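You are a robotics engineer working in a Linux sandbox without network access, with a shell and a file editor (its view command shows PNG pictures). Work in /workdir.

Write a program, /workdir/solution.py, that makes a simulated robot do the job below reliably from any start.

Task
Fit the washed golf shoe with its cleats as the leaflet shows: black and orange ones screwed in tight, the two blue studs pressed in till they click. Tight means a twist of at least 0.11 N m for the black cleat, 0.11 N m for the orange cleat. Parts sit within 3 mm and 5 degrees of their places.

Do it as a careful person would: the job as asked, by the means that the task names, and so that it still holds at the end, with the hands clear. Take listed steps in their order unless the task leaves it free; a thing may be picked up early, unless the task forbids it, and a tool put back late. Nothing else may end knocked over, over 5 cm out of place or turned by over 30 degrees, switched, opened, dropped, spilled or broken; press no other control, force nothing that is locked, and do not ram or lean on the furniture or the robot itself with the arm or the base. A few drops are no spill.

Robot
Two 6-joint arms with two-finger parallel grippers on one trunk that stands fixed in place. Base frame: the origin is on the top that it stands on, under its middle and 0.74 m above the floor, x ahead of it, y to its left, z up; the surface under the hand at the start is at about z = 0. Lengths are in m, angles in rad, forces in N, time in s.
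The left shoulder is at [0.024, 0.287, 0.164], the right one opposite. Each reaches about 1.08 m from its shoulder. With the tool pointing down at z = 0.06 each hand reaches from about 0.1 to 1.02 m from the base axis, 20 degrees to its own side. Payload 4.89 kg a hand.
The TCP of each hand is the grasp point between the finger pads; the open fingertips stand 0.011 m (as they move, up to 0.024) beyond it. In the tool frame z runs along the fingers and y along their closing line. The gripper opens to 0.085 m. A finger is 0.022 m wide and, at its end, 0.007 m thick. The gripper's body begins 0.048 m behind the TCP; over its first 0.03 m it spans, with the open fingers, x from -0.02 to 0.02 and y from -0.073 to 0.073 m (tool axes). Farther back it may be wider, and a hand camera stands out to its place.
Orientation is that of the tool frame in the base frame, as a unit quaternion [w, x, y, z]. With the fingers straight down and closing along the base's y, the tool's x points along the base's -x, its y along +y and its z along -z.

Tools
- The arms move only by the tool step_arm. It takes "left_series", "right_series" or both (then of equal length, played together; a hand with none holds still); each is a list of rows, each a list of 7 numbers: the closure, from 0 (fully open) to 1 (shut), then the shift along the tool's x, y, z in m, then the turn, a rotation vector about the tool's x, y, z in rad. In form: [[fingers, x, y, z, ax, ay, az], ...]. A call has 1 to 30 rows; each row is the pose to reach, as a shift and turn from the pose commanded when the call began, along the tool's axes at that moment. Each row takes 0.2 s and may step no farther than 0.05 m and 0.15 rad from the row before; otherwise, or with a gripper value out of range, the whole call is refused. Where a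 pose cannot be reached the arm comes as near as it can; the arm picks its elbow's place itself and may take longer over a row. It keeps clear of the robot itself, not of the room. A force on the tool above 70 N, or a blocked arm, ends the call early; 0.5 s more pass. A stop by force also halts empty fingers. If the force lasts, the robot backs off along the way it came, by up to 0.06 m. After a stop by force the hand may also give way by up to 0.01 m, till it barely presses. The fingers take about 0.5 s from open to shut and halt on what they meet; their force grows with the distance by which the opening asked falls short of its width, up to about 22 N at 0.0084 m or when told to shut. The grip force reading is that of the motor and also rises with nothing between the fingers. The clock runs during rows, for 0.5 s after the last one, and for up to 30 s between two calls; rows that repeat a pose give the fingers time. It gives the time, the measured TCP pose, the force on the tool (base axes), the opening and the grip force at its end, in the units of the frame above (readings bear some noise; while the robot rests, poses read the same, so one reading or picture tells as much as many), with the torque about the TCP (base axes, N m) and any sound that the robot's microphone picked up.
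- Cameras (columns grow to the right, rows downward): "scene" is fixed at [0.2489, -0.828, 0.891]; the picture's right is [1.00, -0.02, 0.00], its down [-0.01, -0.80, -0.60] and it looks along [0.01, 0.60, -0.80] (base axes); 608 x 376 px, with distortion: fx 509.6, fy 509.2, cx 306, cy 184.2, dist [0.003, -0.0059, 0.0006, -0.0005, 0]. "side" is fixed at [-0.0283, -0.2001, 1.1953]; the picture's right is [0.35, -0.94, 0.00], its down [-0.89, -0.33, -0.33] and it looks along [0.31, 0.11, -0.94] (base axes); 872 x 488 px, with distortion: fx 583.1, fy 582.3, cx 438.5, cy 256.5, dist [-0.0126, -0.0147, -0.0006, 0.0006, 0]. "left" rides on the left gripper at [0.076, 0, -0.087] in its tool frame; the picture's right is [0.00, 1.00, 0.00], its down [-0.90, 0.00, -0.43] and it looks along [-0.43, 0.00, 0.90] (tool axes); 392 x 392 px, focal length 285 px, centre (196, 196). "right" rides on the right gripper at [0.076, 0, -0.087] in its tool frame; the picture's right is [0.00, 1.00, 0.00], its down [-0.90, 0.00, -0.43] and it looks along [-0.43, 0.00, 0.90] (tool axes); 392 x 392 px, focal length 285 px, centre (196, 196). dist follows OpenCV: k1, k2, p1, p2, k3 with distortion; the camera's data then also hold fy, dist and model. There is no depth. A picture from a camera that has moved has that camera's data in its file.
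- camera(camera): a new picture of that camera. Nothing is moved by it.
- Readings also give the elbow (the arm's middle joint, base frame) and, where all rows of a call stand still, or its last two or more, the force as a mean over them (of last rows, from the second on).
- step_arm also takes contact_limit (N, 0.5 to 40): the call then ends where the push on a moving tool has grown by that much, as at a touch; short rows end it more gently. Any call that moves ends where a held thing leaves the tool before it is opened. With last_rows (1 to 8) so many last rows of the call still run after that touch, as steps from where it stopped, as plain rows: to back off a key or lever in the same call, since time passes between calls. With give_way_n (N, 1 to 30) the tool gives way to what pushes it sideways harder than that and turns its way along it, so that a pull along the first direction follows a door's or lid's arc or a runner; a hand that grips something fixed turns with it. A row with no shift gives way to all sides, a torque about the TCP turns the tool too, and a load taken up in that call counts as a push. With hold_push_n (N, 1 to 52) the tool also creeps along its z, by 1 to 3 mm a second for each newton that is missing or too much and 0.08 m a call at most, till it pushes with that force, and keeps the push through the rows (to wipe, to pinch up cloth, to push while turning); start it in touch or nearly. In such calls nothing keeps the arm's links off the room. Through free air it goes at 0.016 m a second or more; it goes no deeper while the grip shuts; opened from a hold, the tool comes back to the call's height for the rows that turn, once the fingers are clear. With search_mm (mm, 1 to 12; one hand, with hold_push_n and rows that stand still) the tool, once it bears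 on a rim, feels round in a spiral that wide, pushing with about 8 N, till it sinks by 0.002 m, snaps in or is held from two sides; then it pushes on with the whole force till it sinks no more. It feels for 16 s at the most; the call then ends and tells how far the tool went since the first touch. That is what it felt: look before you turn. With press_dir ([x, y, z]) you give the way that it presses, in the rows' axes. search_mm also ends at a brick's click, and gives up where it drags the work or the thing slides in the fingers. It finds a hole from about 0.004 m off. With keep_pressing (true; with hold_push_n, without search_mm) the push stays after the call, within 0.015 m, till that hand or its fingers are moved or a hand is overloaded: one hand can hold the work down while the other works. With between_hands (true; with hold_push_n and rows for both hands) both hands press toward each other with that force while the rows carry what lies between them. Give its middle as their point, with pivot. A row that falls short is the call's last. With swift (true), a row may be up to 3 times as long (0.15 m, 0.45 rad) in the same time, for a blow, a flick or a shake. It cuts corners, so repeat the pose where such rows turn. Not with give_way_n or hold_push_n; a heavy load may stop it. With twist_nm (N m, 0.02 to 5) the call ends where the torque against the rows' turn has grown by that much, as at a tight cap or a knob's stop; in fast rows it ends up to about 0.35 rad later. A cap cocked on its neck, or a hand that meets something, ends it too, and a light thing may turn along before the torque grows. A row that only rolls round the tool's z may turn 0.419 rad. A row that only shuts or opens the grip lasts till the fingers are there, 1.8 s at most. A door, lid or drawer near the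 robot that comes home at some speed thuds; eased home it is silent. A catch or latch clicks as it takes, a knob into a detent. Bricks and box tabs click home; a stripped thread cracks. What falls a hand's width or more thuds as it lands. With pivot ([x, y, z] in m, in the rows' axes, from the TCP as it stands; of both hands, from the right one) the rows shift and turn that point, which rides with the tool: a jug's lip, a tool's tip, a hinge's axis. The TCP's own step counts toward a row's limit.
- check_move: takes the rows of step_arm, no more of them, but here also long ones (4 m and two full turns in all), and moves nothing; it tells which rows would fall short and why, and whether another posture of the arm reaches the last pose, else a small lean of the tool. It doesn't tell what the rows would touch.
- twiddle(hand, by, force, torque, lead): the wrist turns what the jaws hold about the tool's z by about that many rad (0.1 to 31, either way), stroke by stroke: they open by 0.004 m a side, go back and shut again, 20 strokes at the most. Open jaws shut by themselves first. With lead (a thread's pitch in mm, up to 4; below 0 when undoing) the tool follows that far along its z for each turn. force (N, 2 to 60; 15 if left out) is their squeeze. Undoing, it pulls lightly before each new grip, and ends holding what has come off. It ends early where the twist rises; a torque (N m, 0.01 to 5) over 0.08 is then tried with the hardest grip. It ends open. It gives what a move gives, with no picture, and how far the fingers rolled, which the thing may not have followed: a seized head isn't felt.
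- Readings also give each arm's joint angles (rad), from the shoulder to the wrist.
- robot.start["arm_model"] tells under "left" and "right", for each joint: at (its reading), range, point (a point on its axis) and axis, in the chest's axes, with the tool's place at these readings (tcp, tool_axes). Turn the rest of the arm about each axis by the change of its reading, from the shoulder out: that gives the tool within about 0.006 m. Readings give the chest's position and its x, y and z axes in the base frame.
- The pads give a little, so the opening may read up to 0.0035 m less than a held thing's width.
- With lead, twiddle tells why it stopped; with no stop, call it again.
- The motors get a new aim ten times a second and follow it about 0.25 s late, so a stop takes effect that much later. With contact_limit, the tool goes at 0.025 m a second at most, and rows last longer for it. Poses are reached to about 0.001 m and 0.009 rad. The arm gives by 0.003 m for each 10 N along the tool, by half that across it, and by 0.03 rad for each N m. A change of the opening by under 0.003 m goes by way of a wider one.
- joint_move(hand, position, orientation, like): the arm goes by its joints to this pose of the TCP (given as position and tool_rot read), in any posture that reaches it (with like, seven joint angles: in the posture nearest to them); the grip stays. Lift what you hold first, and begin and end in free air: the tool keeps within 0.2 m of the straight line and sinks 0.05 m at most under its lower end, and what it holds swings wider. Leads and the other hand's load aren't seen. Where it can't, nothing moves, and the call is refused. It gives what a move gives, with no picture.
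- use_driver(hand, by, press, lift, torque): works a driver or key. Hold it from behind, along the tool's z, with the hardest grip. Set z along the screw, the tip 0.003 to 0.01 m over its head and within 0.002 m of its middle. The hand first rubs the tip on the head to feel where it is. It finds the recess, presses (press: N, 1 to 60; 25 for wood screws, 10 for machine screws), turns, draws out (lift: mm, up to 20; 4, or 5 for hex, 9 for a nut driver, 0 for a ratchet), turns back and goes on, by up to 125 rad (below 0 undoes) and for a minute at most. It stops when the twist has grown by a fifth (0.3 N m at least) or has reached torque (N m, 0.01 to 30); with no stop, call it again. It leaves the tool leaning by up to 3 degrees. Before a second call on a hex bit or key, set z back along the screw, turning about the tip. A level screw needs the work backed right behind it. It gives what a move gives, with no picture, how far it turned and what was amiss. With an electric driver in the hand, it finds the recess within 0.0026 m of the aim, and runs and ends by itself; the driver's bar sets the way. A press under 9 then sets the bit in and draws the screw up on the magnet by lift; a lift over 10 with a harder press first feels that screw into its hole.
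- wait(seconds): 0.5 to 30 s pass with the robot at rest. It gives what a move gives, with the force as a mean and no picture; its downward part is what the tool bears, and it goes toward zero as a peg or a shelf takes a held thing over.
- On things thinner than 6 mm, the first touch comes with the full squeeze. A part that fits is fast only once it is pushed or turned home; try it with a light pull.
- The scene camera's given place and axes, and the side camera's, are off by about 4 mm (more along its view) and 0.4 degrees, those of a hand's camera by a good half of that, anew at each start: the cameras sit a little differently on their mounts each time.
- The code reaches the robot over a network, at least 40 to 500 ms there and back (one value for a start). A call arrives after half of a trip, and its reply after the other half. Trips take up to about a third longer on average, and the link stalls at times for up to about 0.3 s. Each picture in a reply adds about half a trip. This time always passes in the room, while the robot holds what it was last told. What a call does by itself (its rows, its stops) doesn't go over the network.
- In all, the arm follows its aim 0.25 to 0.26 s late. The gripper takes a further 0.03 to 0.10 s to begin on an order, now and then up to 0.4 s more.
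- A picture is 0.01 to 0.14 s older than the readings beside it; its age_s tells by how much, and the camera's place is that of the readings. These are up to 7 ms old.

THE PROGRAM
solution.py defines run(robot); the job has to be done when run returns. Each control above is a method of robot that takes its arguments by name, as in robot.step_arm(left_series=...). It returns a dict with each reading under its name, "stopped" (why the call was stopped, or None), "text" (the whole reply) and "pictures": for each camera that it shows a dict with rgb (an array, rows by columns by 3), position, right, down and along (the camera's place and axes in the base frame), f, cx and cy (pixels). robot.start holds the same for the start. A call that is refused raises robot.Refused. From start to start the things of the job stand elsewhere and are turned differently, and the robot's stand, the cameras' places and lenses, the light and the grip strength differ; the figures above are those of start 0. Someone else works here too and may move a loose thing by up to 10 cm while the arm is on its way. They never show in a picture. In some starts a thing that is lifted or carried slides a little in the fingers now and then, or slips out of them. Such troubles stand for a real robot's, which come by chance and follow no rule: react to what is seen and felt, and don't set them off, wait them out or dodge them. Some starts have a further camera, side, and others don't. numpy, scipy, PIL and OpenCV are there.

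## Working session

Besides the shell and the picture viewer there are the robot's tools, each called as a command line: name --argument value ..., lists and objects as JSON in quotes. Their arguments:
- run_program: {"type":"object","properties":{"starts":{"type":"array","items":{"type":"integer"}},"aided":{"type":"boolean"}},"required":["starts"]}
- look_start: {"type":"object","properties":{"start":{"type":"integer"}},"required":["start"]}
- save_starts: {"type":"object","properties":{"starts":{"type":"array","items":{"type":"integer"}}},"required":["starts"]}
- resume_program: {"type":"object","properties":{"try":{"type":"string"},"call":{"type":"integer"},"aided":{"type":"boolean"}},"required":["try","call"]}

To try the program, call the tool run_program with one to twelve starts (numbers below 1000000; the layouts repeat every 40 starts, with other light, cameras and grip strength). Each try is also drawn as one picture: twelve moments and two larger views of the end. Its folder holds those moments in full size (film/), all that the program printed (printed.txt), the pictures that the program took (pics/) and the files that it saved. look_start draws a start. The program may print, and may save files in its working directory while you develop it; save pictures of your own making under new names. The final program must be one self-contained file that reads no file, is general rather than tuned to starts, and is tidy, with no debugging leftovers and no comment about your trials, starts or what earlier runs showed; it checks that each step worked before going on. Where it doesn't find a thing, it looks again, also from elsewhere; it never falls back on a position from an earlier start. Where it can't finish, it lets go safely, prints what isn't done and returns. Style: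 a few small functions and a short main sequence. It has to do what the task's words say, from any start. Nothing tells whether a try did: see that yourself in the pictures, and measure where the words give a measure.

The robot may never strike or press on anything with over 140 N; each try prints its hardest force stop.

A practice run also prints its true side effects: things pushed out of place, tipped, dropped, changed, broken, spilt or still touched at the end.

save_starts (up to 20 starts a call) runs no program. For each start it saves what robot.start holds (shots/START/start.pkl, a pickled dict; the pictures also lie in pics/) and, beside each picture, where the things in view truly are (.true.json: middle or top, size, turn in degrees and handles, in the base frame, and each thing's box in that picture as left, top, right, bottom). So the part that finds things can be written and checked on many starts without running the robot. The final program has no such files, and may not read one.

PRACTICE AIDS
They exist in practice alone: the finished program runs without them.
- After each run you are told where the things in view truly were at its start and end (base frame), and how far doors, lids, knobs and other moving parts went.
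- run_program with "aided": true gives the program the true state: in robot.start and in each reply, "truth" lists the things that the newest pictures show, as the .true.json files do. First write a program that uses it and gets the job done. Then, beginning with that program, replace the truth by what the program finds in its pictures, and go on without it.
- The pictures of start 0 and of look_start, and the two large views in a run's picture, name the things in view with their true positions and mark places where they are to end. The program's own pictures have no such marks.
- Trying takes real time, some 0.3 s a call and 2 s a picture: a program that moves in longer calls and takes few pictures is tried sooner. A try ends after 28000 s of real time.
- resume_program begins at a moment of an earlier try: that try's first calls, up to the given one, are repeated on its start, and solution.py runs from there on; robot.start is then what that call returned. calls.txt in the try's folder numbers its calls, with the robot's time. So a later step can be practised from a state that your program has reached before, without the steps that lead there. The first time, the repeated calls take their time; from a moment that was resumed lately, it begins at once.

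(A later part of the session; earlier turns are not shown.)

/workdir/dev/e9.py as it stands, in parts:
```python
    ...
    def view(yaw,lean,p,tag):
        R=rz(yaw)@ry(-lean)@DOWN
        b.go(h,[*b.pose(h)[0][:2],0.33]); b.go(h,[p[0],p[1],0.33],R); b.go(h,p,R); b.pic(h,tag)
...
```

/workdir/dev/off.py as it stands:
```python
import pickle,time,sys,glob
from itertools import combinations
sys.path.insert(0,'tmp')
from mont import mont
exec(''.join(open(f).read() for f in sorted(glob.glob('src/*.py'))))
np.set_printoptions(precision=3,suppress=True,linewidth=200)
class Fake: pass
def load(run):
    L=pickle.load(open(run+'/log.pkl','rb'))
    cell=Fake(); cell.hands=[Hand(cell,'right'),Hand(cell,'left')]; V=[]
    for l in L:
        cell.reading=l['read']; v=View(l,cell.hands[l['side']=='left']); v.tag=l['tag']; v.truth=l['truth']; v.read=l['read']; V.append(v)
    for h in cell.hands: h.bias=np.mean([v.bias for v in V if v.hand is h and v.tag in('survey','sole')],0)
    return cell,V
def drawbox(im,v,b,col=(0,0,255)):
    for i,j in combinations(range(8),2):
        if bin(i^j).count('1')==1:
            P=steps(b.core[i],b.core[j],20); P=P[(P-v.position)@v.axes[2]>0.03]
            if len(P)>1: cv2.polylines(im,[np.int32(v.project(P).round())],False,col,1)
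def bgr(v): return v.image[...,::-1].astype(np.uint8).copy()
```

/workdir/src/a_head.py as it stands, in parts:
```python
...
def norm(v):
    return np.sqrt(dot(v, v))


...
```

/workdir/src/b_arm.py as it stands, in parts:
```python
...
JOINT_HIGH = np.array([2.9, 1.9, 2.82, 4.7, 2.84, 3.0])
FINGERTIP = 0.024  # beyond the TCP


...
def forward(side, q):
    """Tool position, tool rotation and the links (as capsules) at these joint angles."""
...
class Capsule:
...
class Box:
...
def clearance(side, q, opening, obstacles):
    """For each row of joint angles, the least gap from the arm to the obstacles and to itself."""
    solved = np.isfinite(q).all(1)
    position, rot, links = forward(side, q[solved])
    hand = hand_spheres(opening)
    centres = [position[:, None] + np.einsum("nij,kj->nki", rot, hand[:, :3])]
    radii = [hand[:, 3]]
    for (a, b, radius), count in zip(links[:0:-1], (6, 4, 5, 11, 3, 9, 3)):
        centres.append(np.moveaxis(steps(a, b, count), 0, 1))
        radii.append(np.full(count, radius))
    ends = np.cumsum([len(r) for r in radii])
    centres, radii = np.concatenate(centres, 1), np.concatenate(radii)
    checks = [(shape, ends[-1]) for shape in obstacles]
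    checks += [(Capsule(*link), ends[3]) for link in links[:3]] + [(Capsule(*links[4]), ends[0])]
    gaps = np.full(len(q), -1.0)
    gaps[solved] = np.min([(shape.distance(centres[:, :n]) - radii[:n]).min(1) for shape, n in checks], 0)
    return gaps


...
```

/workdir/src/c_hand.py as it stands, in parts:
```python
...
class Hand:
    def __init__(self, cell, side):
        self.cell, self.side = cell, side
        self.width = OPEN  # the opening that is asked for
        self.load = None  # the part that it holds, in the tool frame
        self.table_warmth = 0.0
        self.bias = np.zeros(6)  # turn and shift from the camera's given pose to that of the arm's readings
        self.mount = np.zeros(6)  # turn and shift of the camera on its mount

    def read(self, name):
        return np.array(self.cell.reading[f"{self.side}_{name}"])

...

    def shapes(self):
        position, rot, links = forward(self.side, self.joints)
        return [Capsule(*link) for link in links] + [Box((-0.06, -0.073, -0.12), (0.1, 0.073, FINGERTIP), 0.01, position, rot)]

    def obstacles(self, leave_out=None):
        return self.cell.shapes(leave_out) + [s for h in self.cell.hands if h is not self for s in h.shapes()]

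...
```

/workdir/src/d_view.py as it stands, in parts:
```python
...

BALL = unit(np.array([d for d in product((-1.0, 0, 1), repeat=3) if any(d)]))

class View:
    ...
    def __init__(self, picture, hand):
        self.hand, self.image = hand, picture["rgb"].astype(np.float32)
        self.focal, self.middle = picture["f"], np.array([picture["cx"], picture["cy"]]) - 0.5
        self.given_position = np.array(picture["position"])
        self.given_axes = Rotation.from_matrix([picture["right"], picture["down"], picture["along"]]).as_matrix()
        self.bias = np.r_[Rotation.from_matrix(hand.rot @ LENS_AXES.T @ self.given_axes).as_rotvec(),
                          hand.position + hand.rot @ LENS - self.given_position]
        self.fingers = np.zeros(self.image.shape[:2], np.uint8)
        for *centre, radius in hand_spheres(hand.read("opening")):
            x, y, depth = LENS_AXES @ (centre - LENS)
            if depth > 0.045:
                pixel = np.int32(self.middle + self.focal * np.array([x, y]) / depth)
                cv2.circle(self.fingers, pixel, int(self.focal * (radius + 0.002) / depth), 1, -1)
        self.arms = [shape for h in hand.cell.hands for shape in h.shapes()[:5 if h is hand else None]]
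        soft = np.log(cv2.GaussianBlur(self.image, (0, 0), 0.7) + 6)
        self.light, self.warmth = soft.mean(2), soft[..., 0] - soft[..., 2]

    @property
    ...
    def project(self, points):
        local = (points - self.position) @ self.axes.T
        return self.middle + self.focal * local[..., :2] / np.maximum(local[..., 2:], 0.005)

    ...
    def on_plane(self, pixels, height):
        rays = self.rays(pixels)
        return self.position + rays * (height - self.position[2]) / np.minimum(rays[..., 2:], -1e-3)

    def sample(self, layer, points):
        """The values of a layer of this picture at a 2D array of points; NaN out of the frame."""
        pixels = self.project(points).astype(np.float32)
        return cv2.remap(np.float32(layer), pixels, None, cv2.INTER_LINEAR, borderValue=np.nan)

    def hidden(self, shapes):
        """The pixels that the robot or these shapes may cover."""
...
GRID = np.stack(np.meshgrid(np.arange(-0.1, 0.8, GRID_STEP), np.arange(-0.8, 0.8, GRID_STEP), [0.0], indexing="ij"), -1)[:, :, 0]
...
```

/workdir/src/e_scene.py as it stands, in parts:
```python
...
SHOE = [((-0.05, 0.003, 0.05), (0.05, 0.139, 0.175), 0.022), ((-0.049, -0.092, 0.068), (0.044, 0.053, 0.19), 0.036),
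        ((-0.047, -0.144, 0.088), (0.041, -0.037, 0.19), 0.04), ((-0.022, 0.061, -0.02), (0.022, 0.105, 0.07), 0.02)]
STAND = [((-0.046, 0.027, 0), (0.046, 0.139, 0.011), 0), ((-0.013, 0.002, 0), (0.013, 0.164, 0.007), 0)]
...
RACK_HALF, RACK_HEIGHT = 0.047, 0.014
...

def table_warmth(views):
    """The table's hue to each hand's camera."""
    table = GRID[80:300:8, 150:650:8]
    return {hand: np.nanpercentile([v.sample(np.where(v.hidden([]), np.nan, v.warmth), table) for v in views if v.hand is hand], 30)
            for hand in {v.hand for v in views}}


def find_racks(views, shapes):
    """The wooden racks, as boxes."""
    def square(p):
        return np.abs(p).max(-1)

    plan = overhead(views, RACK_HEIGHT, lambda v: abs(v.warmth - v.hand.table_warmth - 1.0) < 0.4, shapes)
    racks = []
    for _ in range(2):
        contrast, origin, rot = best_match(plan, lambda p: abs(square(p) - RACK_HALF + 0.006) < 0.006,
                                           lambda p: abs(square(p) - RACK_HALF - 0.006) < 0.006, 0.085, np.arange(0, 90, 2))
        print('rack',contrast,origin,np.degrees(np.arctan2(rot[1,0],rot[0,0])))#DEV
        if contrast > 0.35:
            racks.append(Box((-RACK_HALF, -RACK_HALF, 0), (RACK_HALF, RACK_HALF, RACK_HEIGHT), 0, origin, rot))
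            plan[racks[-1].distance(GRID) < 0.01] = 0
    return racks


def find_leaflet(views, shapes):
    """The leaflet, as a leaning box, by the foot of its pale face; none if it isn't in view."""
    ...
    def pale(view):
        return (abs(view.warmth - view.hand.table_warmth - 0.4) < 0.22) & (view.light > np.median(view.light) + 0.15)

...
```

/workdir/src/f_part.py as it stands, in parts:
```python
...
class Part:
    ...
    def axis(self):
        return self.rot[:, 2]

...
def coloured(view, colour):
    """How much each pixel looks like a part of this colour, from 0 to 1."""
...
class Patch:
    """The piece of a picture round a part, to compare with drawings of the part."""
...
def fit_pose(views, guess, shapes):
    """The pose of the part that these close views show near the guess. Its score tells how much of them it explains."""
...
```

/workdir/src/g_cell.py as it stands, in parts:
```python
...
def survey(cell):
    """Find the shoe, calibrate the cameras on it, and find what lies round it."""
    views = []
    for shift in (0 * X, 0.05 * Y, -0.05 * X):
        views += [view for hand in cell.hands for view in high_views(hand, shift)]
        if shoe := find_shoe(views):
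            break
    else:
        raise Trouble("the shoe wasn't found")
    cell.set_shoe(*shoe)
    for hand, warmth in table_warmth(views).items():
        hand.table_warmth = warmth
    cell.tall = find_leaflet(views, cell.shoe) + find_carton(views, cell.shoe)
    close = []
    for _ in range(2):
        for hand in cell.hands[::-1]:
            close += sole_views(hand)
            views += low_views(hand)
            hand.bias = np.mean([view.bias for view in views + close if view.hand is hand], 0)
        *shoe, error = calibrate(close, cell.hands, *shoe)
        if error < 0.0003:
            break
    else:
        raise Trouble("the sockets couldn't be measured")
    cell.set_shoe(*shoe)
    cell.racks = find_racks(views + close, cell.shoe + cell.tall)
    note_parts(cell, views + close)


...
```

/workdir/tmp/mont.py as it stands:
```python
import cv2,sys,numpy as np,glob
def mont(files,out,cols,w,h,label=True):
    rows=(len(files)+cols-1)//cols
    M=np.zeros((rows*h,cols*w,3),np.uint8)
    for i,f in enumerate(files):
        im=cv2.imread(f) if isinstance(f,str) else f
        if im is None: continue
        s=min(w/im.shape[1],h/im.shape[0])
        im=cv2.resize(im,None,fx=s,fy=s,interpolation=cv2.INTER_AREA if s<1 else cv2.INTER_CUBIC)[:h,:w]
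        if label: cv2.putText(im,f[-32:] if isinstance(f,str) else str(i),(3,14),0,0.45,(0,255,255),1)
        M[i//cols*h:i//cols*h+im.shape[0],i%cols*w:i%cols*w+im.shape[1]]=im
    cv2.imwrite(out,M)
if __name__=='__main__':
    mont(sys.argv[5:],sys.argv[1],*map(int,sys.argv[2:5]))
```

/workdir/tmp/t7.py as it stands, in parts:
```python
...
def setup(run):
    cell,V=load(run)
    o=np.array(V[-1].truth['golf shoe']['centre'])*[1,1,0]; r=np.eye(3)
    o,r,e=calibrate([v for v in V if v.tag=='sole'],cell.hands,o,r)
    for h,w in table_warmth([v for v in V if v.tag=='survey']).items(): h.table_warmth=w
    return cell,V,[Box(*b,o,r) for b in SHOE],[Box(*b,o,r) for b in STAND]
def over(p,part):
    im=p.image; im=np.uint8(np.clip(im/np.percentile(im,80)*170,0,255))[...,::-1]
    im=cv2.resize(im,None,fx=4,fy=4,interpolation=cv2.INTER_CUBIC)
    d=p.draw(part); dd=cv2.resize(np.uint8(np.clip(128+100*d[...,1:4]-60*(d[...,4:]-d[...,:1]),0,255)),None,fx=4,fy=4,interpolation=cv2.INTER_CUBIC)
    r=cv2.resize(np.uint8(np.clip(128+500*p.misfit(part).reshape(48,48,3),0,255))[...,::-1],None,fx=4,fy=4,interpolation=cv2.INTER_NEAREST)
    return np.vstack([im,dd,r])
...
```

```bash
cd /workdir && cat tmp/t7.py tmp/t8.py tmp/t3.py tmp/show.py; python - <<'E'
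import pickle
L=pickle.load(open('/workdir/runs/017_start79/log.pkl','rb'))
print([l['tag'] for l in L])
for k,v in L[-1]['truth'].items(): print(k,v)
E
```

```text
exec(open('dev/off.py').read())
ims=[]
def setup(run):
    cell,V=load(run)
    o=np.array(V[-1].truth['golf shoe']['centre'])*[1,1,0]; r=np.eye(3)
    o,r,e=calibrate([v for v in V if v.tag=='sole'],cell.hands,o,r)
    for h,w in table_warmth([v for v in V if v.tag=='survey']).items(): h.table_warmth=w
    return cell,V,[Box(*b,o,r) for b in SHOE],[Box(*b,o,r) for b in STAND]
def over(p,part):
    im=p.image; im=np.uint8(np.clip(im/np.percentile(im,80)*170,0,255))[...,::-1]
    im=cv2.resize(im,None,fx=4,fy=4,interpolation=cv2.INTER_CUBIC)
    d=p.draw(part); dd=cv2.resize(np.uint8(np.clip(128+100*d[...,1:4]-60*(d[...,4:]-d[...,:1]),0,255)),None,fx=4,fy=4,interpolation=cv2.INTER_CUBIC)
    r=cv2.resize(np.uint8(np.clip(128+500*p.misfit(part).reshape(48,48,3),0,255))[...,::-1],None,fx=4,fy=4,interpolation=cv2.INTER_NEAREST)
    return np.vstack([im,dd,r])
if __name__=='__main__':
  for run in sys.argv[1:]:
    cell,V,sh,st=setup(run)
    A=[v for v in V if v.tag in('survey','sole','under')]
    lf=find_leaflet(A,sh); T={k:t for k,t in V[-1].truth.items() if k[-1].isdigit()}
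    for col in MODELS:
        for p in spot_parts(A,col,0.011,sh+st+lf)[:7]:
            e=min([(norm(p.centre-t['centre'])) for k,t in T.items() if k.startswith(col)])
            print(col,p.centre[:2],round(p.score,2),'err %.0f'%(e*1000),end=' | ')
        print()
    for tag in dict.fromkeys(v.tag for v in V if v.tag.startswith('near')):
        W=[v for v in V if v.tag==tag]; t=W[-1].truth[tag[5:]]; t0=time.time()
        g=Part(tag[5:].split()[0],np.array(t['centre'])+np.random.normal(0,0.002,3))
        p=fit_pose(W,g,sh)
        print(tag,len(W),t['tilt'],'err',(p.centre-t['centre'])*1000,'z %.1f'%(p.centre[2]*1000),'tilt %.0f'%np.degrees(np.arccos(p.axis[2])),'score %.2f'%p.score,'%.1fs'%(time.time()-t0))
        ims+=[over(Patch(v,p.centre,sh),p) for v in W]
  mont(ims,'tmp/m.png',11,144,432)
__name__='x'
exec(open('tmp/t7.py').read())
G={'c':[],'s':[]}
for run in sys.argv[1:]:
    cell,V,sh,st=setup(run)
    for tag in dict.fromkeys(v.tag for v in V if v.tag.startswith('near')):
        W=[v for v in V if v.tag==tag]; t=W[-1].truth[tag[5:]]
        if len(W)<2 or t['tilt'] not in (0,180): continue
        col=tag[5:].split()[0]; c=np.array([*t['centre'][:2],0.010 if col!='blue' else 0.012 if t['tilt']==0 else 0.006])
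        P=[Patch(v,c,sh) for v in W]
        p=min((improve(P,Part(col,c,pointing(Z if t['tilt']==0 else -Z)@turn(s*Z)),[0,1,5],5) for s in(0,.35,.7)),key=lambda f:f[0])[1]
        G['s' if col=='blue' else 'c'].append([P,p])
for key,mk,d0 in(('c',cleat,(11.8,4.5,8,2.6,1.0,9)),('s',stud,(9,0,6,6,-6))):
    d=np.array(d0,float)
    def cost(d):
        m=mk(d)
        for c in(['black','orange'] if key=='c' else ['blue']): MODELS[c]=m
        return sum(norm(misfit(P,p))**2 for P,p in G[key])
    for it,stp in enumerate((.6,.6,.4,.3,.2,.2,.1,.1)):
        for i in range(len(d)):
            d=min((d+k*stp*np.eye(len(d))[i] for k in(0,-1,1,-2,2)),key=cost)
        c=cost(d)
        for g in G[key]: g[1]=improve(g[0],g[1],[0,1,5],2)[1]
        print(key,d,c)
    for P,p in G[key]:
        q=improve(P,p,list(range(6)),6)[1]
        print((q.centre-p.centre)*1000,np.degrees(np.arccos(q.axis[2])),1-norm(misfit(P,q))**2/norm(misfit(P,None))**2)
        ims+=[over(x,p) for x in P]
mont(ims,'tmp/m.png',10,144,432)
import pickle,time,sys
for f in ('a_head','b_arm'): exec(open(f'src/{f}.py').read())
np.set_printoptions(precision=3,suppress=True,linewidth=200)
T=pickle.load(open('tmp/truth40.pkl','rb'))
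SHOE=[((-.05,-.11,.05),(.05,.026,.175),.022),((-.049,-.205,.068),(.044,-.06,.19),.036),((-.047,-.257,.088),(.041,-.15,.19),.04),
((-.046,-.086,-.01),(.046,.026,.011),0),((-.013,-.111,-.01),(.013,.051,.009),0),((-.022,-.052,-.02),(.022,-.008,.07),.02)]
yaw,lean=[g.ravel() for g in np.meshgrid(np.radians(np.arange(0,360,7.5)),np.radians(np.arange(-54,68,4)))]
R=turn(yaw[:,None]*Z)@DOWN@turn(lean[:,None]*Y)
off=np.stack([-0.007*np.sin(lean),0*lean,0.022-0.002*abs(np.sin(lean))],-1)
for s,xy in [(5,(.258,-.147)),(6,(.081,-.01)),(11,(.23,-.241)),(12,(.297,.13)),(24,(.072,.041)),(24,(.149,.044)),(35,(.3,.175)),(36,(.08,.011)),(39,(.223,-.035))]:
    sh=[t for t in T[s] if t['name']=='golf shoe']
    P=[t for t in T[s] if t['name'] in('black cleat','orange cleat','blue push-in stud')]
    c=np.array(sh[0]['centre'])+[-0.0003,0.1135,0]; c[2]=0
    fixed=dict(zip(['foot','bracket','pole','head'],MAST))
    fixed.update(zip(['heel','mid','toe','plate','tabs','col'],[box(a,b,c,rounding=r) for a,b,r in SHOE]))
    fixed.update(table=lambda p:p[...,2]+0.003)
    for t in T[s]:
        if 'rack' in t['name']: fixed[t['name']]=box((-.047,-.047,-.01),(.047,.047,.014),np.array([*t['centre'][:2],0]),turn(Z*np.radians(t['yaw'])))
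    t=min(P,key=lambda t:norm(np.array(t['centre'][:2])-xy))
    print(s,t['name'],t['centre'],t['tilt'],(t['centre']-c)*1000,[(r['name'],(r['centre']-c)[:2]*1000,r['yaw']) for r in T[s] if 'rack' in r['name']])
    stud='stud' in t['name']
    for k,o in enumerate(P):
        if o is not t: fixed[o['name'][:3]+str(k)]=capsule([*o['centre'][:2],.008],[*o['centre'][:2],.01],.013)
    for h in('right','left'):
        p=np.array([*t['centre'][:2],0.011 if stud else 0.010])-np.einsum('nij,nj->ni',R,off)
        q=inverse(h,p,R); w=0.026 if stud else 0.032
        g=clearance(h,q,w,list(fixed.values()))
        g0=clearance(h,q,w,[v for k,v in fixed.items() if k[:3] not in('bla','ora','blu') and 'rack' not in k])
        i=g.argmax()
        gs={k:round(1000*clearance(h,q[i:i+1],w,[v])[0],1) for k,v in fixed.items()}; gs['self']=round(1000*clearance(h,q[i:i+1],w,[])[0],1)
        print('   ',h,round(np.degrees(yaw[i])),round(np.degrees(lean[i])),round(g[i]*1000,1),'noloose',round(g0.max()*1000,1),sorted(gs.items(),key=lambda x:x[1])[:4])
import sys,pickle,numpy as np; sys.path.insert(0,'tmp')
from mont import mont
L=pickle.load(open(sys.argv[1]+'/log.pkl','rb'))
pat=sys.argv[2].split(',')
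S=[l for l in L if l['tag'].split(' ')[0] in pat]
mont([l['rgb'][...,::-1].copy() for l in S],'tmp/m.png',int(sys.argv[3]),int(sys.argv[4]),int(sys.argv[4]))
['survey', 'survey', 'survey', 'survey', 'survey', 'survey', 'survey', 'survey', 'sole', 'sole', 'sole', 'sole', 'sole', 'under', 'under', 'sole', 'sole', 'sole', 'sole', 'sole', 'under', 'under', 'near black 0.2220 -0.0340 0.0110', 'near black 0.2220 -0.0340 0.0110', 'near black 0.2220 -0.0340 0.0110', 'near black 0.2720 0.0180 0.0110', 'near black 0.2720 0.0180 0.0110', 'near black 0.2720 0.0180 0.0110', 'near blue 0.2020 0.0400 0.0110', 'near blue 0.2020 0.0400 0.0110', 'near blue 0.2020 0.0400 0.0110']
black cleat0 {'name': 'black cleat', 'centre': [0.27, 0.018, 0.01], 'size': [0.024, 0.024, 0.019], 'yaw': 105.0, 'tilt': 0, 'foot_top_z': [0.0, 0.019]}
black cleat1 {'name': 'black cleat', 'centre': [0.137, 0.13, 0.01], 'size': [0.024, 0.024, 0.019], 'yaw': -66.0, 'tilt': 0, 'foot_top_z': [0.0, 0.019]}
black cleat2 {'name': 'black cleat', 'centre': [0.328, 0.031, 0.01], 'size': [0.024, 0.024, 0.019], 'yaw': 31.0, 'tilt': 0, 'foot_top_z': [0.0, 0.019]}
black cleat3 {'name': 'black cleat', 'centre': [0.223, -0.035, 0.011], 'size': [0.024, 0.024, 0.019], 'yaw': 75.0, 'tilt': 42, 'foot_top_z': [-0.007, 0.029]}
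orange cleat4 {'name': 'orange cleat', 'centre': [0.265, 0.458, 0.01], 'size': [0.024, 0.024, 0.019], 'yaw': 78.0, 'tilt': 0, 'foot_top_z': [0.0, 0.019]}
orange cleat5 {'name': 'orange cleat', 'centre': [0.118, -0.197, 0.01], 'size': [0.024, 0.024, 0.019], 'yaw': -144.0, 'tilt': 0, 'foot_top_z': [0.0, 0.019]}
blue push-in stud6 {'name': 'blue push-in stud', 'centre': [0.203, 0.04, 0.009], 'size': [0.018, 0.018, 0.018], 'yaw': 145.0, 'tilt': 0, 'foot_top_z': [0.0, 0.018]}
blue push-in stud7 {'name': 'blue push-in stud', 'centre': [0.269, -0.268, 0.009], 'size': [0.018, 0.018, 0.018], 'yaw': -175.0, 'tilt': 0, 'foot_top_z': [0.0, 0.018]}
leaflet {'name': 'leaflet', 'centre': [0.486, -0.168, 0.133], 'size': [0.42, 0.193, 0.265], 'yaw': -84.0, 'tilt': 0, 'foot_top_z': [0.0, 0.265]}
golf shoe {'name': 'golf shoe', 'centre': [0.258, 0.069, 0.105], 'size': [0.284, 0.1, 0.106], 'yaw': -90.0, 'tilt': 0, 'foot_top_z': [0.052, 0.158]}
shoelace carton {'name': 'shoelace carton', 'centre': [0.568, 0.64, 0.03], 'size': [0.11, 0.075, 0.06], 'yaw': -97.0, 'tilt': 0, 'foot_top_z': [0.0, 0.06]}
stud rack {'name': 'stud rack', 'centre': [0.227, -0.092, 0.007], 'size': [0.094, 0.094, 0.014], 'yaw': -71.0, 'tilt': 0, 'foot_top_z': [0.0, 0.014]}
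cleat rack {'name': 'cleat rack', 'centre': [0.238, 0.335, 0.007], 'size': [0.094, 0.094, 0.014], 'yaw': -90.0, 'tilt': 0, 'foot_top_z': [0.0, 0.014]}
```

```bash
cd /workdir && cat > tmp/p1.py <<'E'
__name__='x'
exec(open('tmp/t7.py').read())
import os
def groups(runs):
    G=[]
    for run in runs:
        cache=run+'/cal.pkl'
        if not os.path.exists(cache):
            cell,V,sh,st=setup(run)
            A=[v for v in V if v.tag in('survey','sole','under')]
            lf=find_leaflet(A,sh); rk=find_racks(A,sh+lf)
            o=sh[0].middle-np.add(*SHOE[0][:2])/2
            pickle.dump(([(h.mount,h.table_warmth) for h in cell.hands],o,[(r.middle*[1,1,0],r.rot) for r in rk]),open(cache,'wb'))
        cal,o,rk=pickle.load(open(cache,'rb'))
        cell,V=load(run)
        for h,(m,w) in zip(cell.hands,cal): h.mount,h.table_warmth=m,w
        sh=[Box(*b,o,np.eye(3)) for b in SHOE]; st=[Box(*b,o,np.eye(3)) for b in STAND]
        rk=[Box((-RACK_HALF, -RACK_HALF, 0), (RACK_HALF, RACK_HALF, RACK_HEIGHT), 0, *r) for r in rk]
        for tag in dict.fromkeys(v.tag for v in V if v.tag.startswith('near')):
            W=[v for v in V if v.tag==tag]; T=W[-1].truth; w=tag.split()
            if len(W)<2: continue
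            if w[2][-1].isdigit() and '.' in w[2]:
                c=np.array(list(map(float,w[2:]))); t=min((t for k,t in T.items() if k[-1].isdigit() and k.startswith(w[1])),key=lambda t:norm(t['centre']-c))
            else: t=T[tag[5:]]; c=np.array(t['centre'])+[.002,-.002,0]
            G.append(dict(run=run[5:],W=W,t=t,guess=Part(w[1],c),sh=sh,st=st,rk=rk,V=V,cell=cell))
    return G
RUNS=sorted(glob.glob('runs/017*'))+sorted(glob.glob('runs/016*'))
def report(g,p,dt=0):
    t=g['t']; off=0.0005 if p.colour!='blue' else 0.003
    e=(p.centre-off*p.axis-t['centre'])*1000
    print(g['run'],p.colour,len(g['W']),'tilt',t['tilt'],'-> %.0f'%np.degrees(np.arccos(p.axis[2])),'az %.0f'%np.degrees(np.arctan2(p.axis[1],p.axis[0])),'err',e.round(1),'score %.2f'%p.score,'%.1fs'%dt)
E
cat > tmp/p2.py <<'E'
exec(open('tmp/p1.py').read())
G=groups(RUNS); ims=[]
for g in G:
    t0=time.time(); p=fit_pose(g['W'],g['guess'],g['sh']); report(g,p,time.time()-t0)
    if g['t']['tilt']: ims+=[over(Patch(v,p.centre,g['sh']),p) for v in g['W']]
mont(ims,'tmp/m.png',11,144,432)
E
python tmp/p2.py | grep -v -e ^calib -e ^rack -e ^leaflet
```

```text
017_start12 orange 3 tilt 43 -> 52 az -79 err [0.6 1.  0.8] score -0.11 3.0s
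017_start12 blue 3 tilt 0 -> 0 az 0 err [0.1 0.6 0.4] score 0.13 2.4s
017_start12 orange 3 tilt 0 -> 4 az -54 err [ 0.1  0.  -0.4] score 0.26 3.7s
017_start14 black 3 tilt 36 -> 45 az 0 err [ 0.6 -0.7  0.6] score -0.01 3.4s
017_start14 black 3 tilt 0 -> 2 az -81 err [-0.3  0.6 -0.5] score 0.34 3.5s
017_start14 black 3 tilt 0 -> 3 az 1 err [ 0.1 -0.3 -1.1] score 0.39 3.7s
017_start23 blue 3 tilt 45 -> 44 az 89 err [ 7.  -3.3  6.4] score -0.15 1.9s
017_start23 black 3 tilt 0 -> 1 az -62 err [-0.1  0.5 -0.8] score 0.47 3.1s
017_start23 blue 3 tilt 0 -> 2 az -80 err [ 0.1  0.9 -0.4] score -0.06 1.9s
017_start35 orange 3 tilt 0 -> 6 az -39 err [-0.3  1.1 -0.3] score 0.18 2.6s
017_start35 blue 3 tilt 0 -> 2 az -89 err [-0.5  0.5  0. ] score 0.02 2.2s
017_start35 black 3 tilt 0 -> 3 az -62 err [ 0.1  0.3 -0.3] score 0.30 3.6s
017_start42 blue 3 tilt 180 -> 2 az -53 err [-0.8 -0.   5.9] score -0.05 2.6s
017_start42 blue 3 tilt 0 -> 4 az -33 err [ 0.7  0.6 -0.3] score 0.10 1.9s
017_start42 black 3 tilt 0 -> 2 az -63 err [ 0.5  0.3 -1. ] score 0.30 3.1s
017_start79 black 3 tilt 42 -> 144 az -68 err [-0.8  0.9  1.3] score 0.17 3.0s
017_start79 black 3 tilt 0 -> 1 az -17 err [ 0.6 -0.  -0.8] score 0.52 3.0s
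017_start79 blue 3 tilt 0 -> 3 az -79 err [-0.2  0.5 -0.2] score -0.04 2.2s
016_start2 black 2 tilt 0 -> 1 az -38 err [ 0.1  0.7 -0. ] score 0.50 1.7s
016_start2 black 2 tilt 0 -> 3 az -89 err [ 0.3  0.3 -0.9] score 0.25 1.8s
016_start2 blue 3 tilt 180 -> 79 az -116 err [6.4 6.1 1.2] score -0.10 1.7s
016_start2 black 3 tilt 0 -> 1 az -34 err [ 0.2  0.4 -0.3] score 0.66 2.8s
016_start39 blue 3 tilt 0 -> 3 az -82 err [-0.   0.1 -0.1] score 0.18 2.8s
016_start39 orange 3 tilt 0 -> 1 az -45 err [-0.2  0.6 -0.1] score 0.37 3.4s
016_start39 black 2 tilt 0 -> 3 az -95 err [-0.2 -0.3 -0.4] score 0.51 2.2s
```

View /workdir/tmp/m.png

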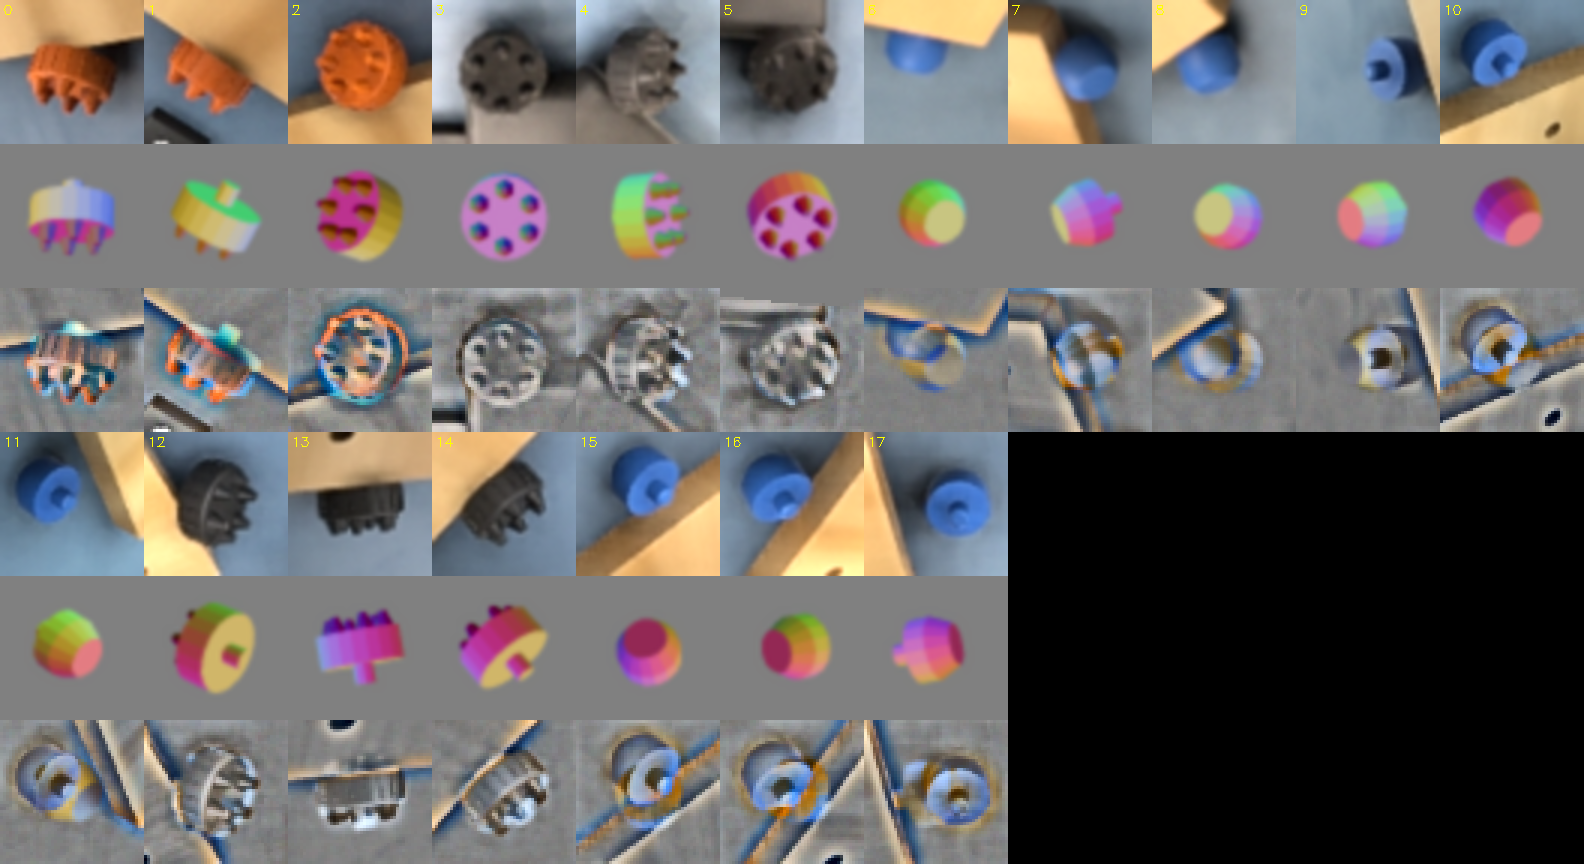

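```bash
cd /workdir && cat > tmp/p3.py <<'E'
exec(open('tmp/p1.py').read())
G=groups(RUNS); ims=[]
for g in G:
  if g['guess'].colour in sys.argv[1]:
    for v in g['W']:
        c=np.array(g['t']['centre']); p=Patch(v,c,g['sh'])
        warp = np.column_stack([p.zoom * np.eye(2), (p.SIZE - 1) / 2 - p.zoom * p.middle])
        m=cv2.warpAffine(np.float32(coloured(v,g['guess'].colour)),warp,(48,48))
        w=cv2.warpAffine(np.float32(v.warmth-v.hand.table_warmth),warp,(48,48))
        im=np.uint8(np.clip(p.image/np.percentile(p.image,80)*170,0,255))[...,::-1]
        ims.append(np.vstack([im,np.uint8(np.repeat(m[...,None],3,2)*255),cv2.applyColorMap(np.uint8(np.clip(100+w*80,0,255)),cv2.COLORMAP_JET)]))
mont(ims,'tmp/m.png',14,112,336)
E
python tmp/p3.py black; cp tmp/m.png tmp/m2.png; python tmp/p3.py blue,orange
```

```text
(no output)
```

View /workdir/tmp/m.png

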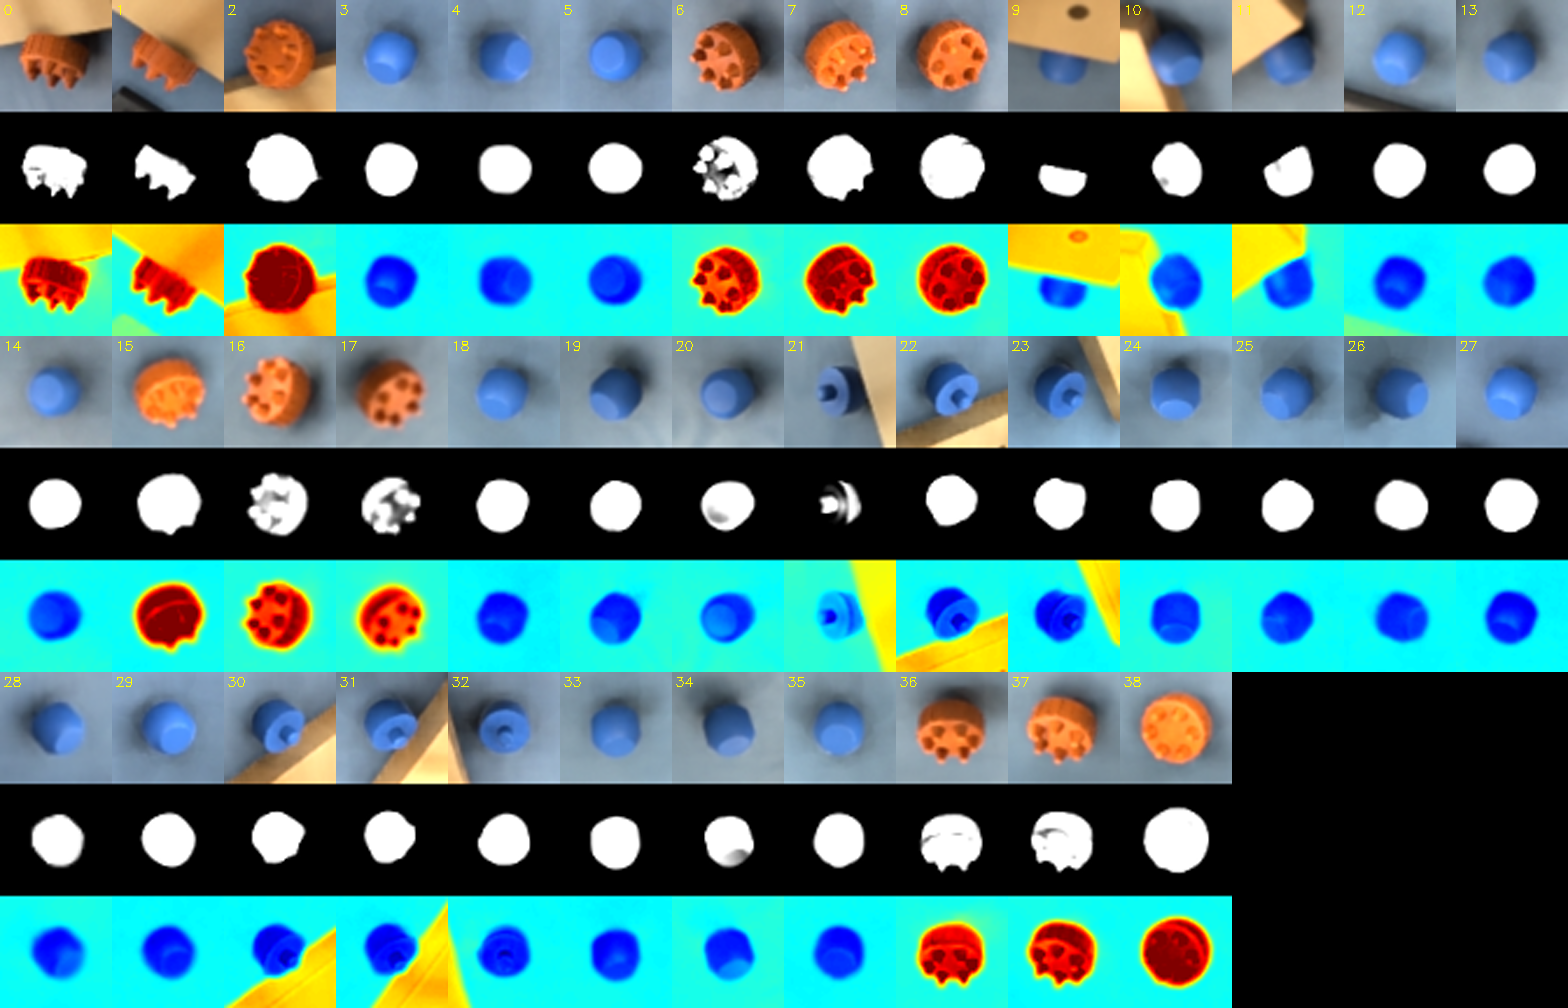

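View /workdir/tmp/m2.png

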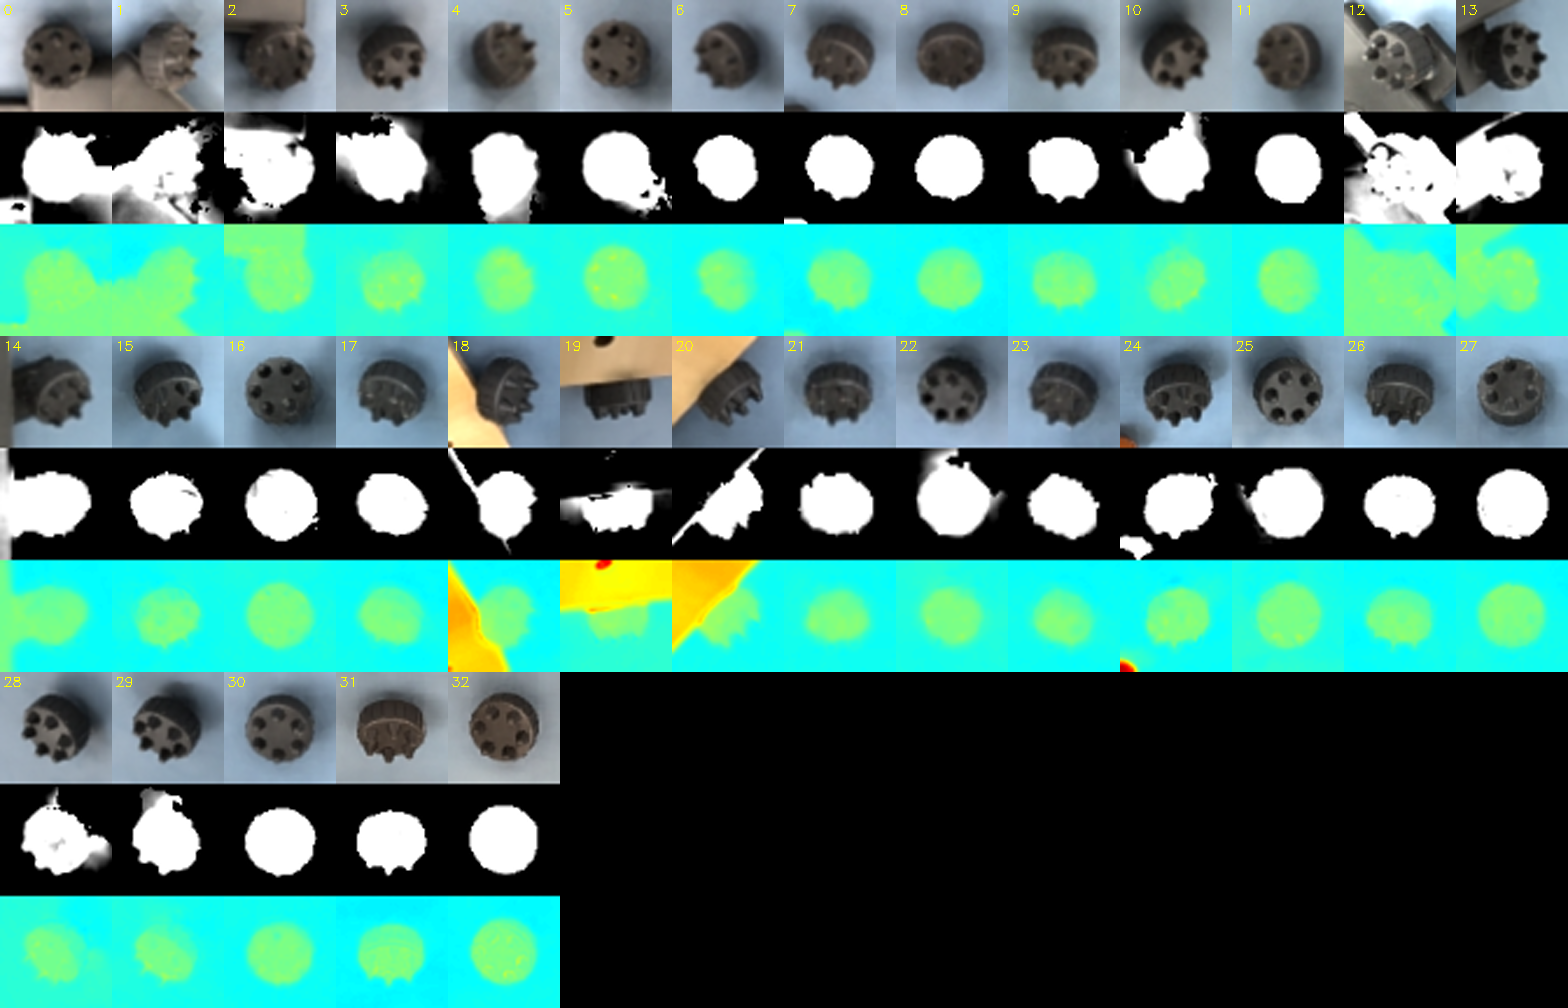

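```bash
cd /workdir && python - <<'E'
import re
s=open('src/d_view.py').read()
s=s.replace("""        soft = np.log(cv2.GaussianBlur(self.image, (0, 0), 0.7) + 6)
        self.light, self.warmth = soft.mean(2), soft[..., 0] - soft[..., 2]
""","""        self.soft = np.log(cv2.GaussianBlur(self.image, (0, 0), 0.7) + 6)
        self.light = self.soft.mean(2)

    def redder(self, channel):
        \"\"\"By how much red outweighs this channel more than it does on the bare table.\"\"\"
        colour = self.soft - self.hand.table_colour
        return colour[..., 0] - colour[..., channel]
""")
s=s.replace('BALL = unit','GREEN, BLUE = 1, 2\nBALL = unit')
open('src/d_view.py','w').write(s)
s=open('src/c_hand.py').read()
s=s.replace("self.table_warmth = 0.0","self.table_colour = np.zeros(3)  # as its camera sees it")
s=s.replace("""        return self.cell.shapes(leave_out) + [s for h in self.cell.hands if h is not self for s in h.shapes()]""","""        return self.cell.shapes(leave_out) + [s for h in self.cell.hands if h is not self for s in h.shapes(SELF_GAP)]""")
s=s.replace("""    def shapes(self):
        position, rot, links = forward(self.side, self.joints)
        return [Capsule(*link) for link in links] + [Box((-0.06, -0.073, -0.12), (0.1, 0.073, FINGERTIP), 0.01, position, rot)]""","""    def shapes(self, gap=0.0):
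        position, rot, links = forward(self.side, self.joints)
        hand = Box(np.subtract((-0.06, -0.073, -0.12), gap), np.add((0.1, 0.073, FINGERTIP), gap), 0.01, position, rot)
        return [Capsule(a, b, radius + gap) for a, b, radius in links] + [hand]""")
open('src/c_hand.py','w').write(s)
s=open('src/b_arm.py').read()
s=s.replace("FINGERTIP = 0.024  # beyond the TCP","FINGERTIP = 0.024  # beyond the TCP\nSELF_GAP = 0.028  # that the robot keeps from its own arms")
s=s.replace("checks += [(Capsule(*link), ends[3]) for link in links[:3]] + [(Capsule(*links[4]), ends[0])]","checks += [(Capsule(a, b, radius + SELF_GAP), ends[3]) for a, b, radius in links[:3]] + [(Capsule(*links[4]), ends[0])]")
open('src/b_arm.py','w').write(s)
s=open('src/e_scene.py').read()
a=s.index('def table_warmth'); b=s.index('def find_racks')
s=s[:a]+'''def table_colour(views):
    """The table's colour in these pictures; it is bluer than most that stands on it."""
    pixels = np.vstack([v.soft[(v.on_plane(PIXELS, 0.0)[..., 0] < 0.55) & ~v.hidden([])][::50] for v in views])
    order = np.argsort(pixels[:, 0] - pixels[:, BLUE])
    return pixels[order[len(order) // 10:len(order) // 2]].mean(0)


def wooden(view):
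    return abs(view.redder(BLUE) - 1.0) < 0.4


'''+s[b:]
s=s.replace("lambda v: abs(v.warmth - v.hand.table_warmth - 1.0) < 0.4","wooden")
s=s.replace("abs(view.warmth - view.hand.table_warmth - 0.4)","abs(view.redder(BLUE) - 0.4)")
s=s.replace("""    pixels = np.vstack([v.soft[(v.on_plane(PIXELS, 0.0)[..., 0] < 0.55) & ~v.hidden([])][::50] for v in views])
""","""    places = [(v, v.project(GRID[80:300:8, 150:650:8]).reshape(-1, 2)) for v in views]
""")
open('src/e_scene.py','w').write(s)
E
python - <<'E'
s=open('/workdir/src/e_scene.py').read()
a=s.index('def table_colour'); b=s.index('def wooden')
s=s[:a]+'''def table_colour(views):
    """The table's colour in these pictures; it is bluer than most that stands on it."""
    table = GRID[80:300:8, 150:650:8]
    colours = np.stack([[v.sample(np.where(v.hidden([]), np.nan, v.soft[..., c]), table) for v in views] for c in range(3)], -1)
    colours = colours[np.isfinite(colours).all(-1)]
    return colours[np.argsort(colours[:, 0] - colours[:, BLUE])[len(colours) // 10:len(colours) // 2]].mean(0)


'''+s[b:]
open('/workdir/src/e_scene.py','w').write(s)
s=open('/workdir/src/g_cell.py').read()
s=s.replace("""    for hand, warmth in table_warmth(views).items():
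        hand.table_warmth = warmth
""","""    for hand in cell.hands:
        hand.table_colour = table_colour([view for view in views if view.hand is hand])
""")
open('/workdir/src/g_cell.py','w').write(s)
s=open('/workdir/tmp/t7.py').read()
s=s.replace("for h,w in table_warmth([v for v in V if v.tag=='survey']).items(): h.table_warmth=w","for h in cell.hands: h.table_colour=table_colour([v for v in V if v.tag=='survey' and v.hand is h])")
open('/workdir/tmp/t7.py','w').write(s)
s=open('/workdir/tmp/p1.py').read()
s=s.replace('table_warmth','table_colour')
open('/workdir/tmp/p1.py','w').write(s)
E
cd /workdir; rm runs/*/cal.pkl
cat > tmp/p4.py <<'E'
exec(open('tmp/p1.py').read())
G=groups(RUNS)
for col in ('orange','blue','black'):
  out=[]
  for g in G:
    if g['guess'].colour!=col or g['t']['tilt']: continue
    for v in g['W']:
        x,y=np.int32(v.project(np.array(g['t']['centre'])+.002*Z).round())
        out.append([*np.percentile(v.redder(GREEN)[y-6:y+7,x-6:x+7],[10,50,90]),*np.percentile(v.redder(BLUE)[y-6:y+7,x-6:x+7],[10,50,90]),np.median(v.light[y-6:y+7,x-6:x+7])-np.median(v.light[y-30:y+30,x-30:x+30])])
  out=np.array(out); print(col); print(np.percentile(out,[0,50,100],axis=0))
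out=[]
for g in G:
    for v in g['W']:
        m=cv2.erode(np.uint8(wooden(v)),np.ones((5,5)))>0
        if m.sum()>500: out.append([*np.percentile(v.redder(GREEN)[m],[2,50,98]),*np.percentile(v.redder(BLUE)[m],[2,50,98])])
print('wood');print(np.percentile(out,[0,50,100],axis=0))
E
python tmp/p4.py | grep -v -e ^calib -e ^rack -e ^leaflet
```

```text
orange
[[ 0.692  0.741  0.853  1.173  1.309  1.865 -0.312]
 [ 0.765  0.814  0.896  1.497  1.663  1.988 -0.068]
 [ 0.825  0.857  0.926  1.851  2.026  2.265  0.008]]
blue
[[-0.426 -0.381 -0.308 -0.849 -0.772 -0.668 -0.461]
 [-0.373 -0.325 -0.243 -0.768 -0.701 -0.589 -0.111]
 [-0.305 -0.204 -0.129 -0.661 -0.524 -0.404  0.112]]
black
[[ 0.134  0.163  0.179  0.242  0.305  0.324 -0.898]
 [ 0.161  0.177  0.19   0.304  0.333  0.357 -0.671]
 [ 0.17   0.186  0.208  0.338  0.369  0.4   -0.09 ]]
wood
[[0.201 0.314 0.39  0.61  0.701 0.902]
 [0.321 0.362 0.418 0.742 0.855 1.001]
 [0.355 0.394 0.953 0.861 0.948 1.079]]
```

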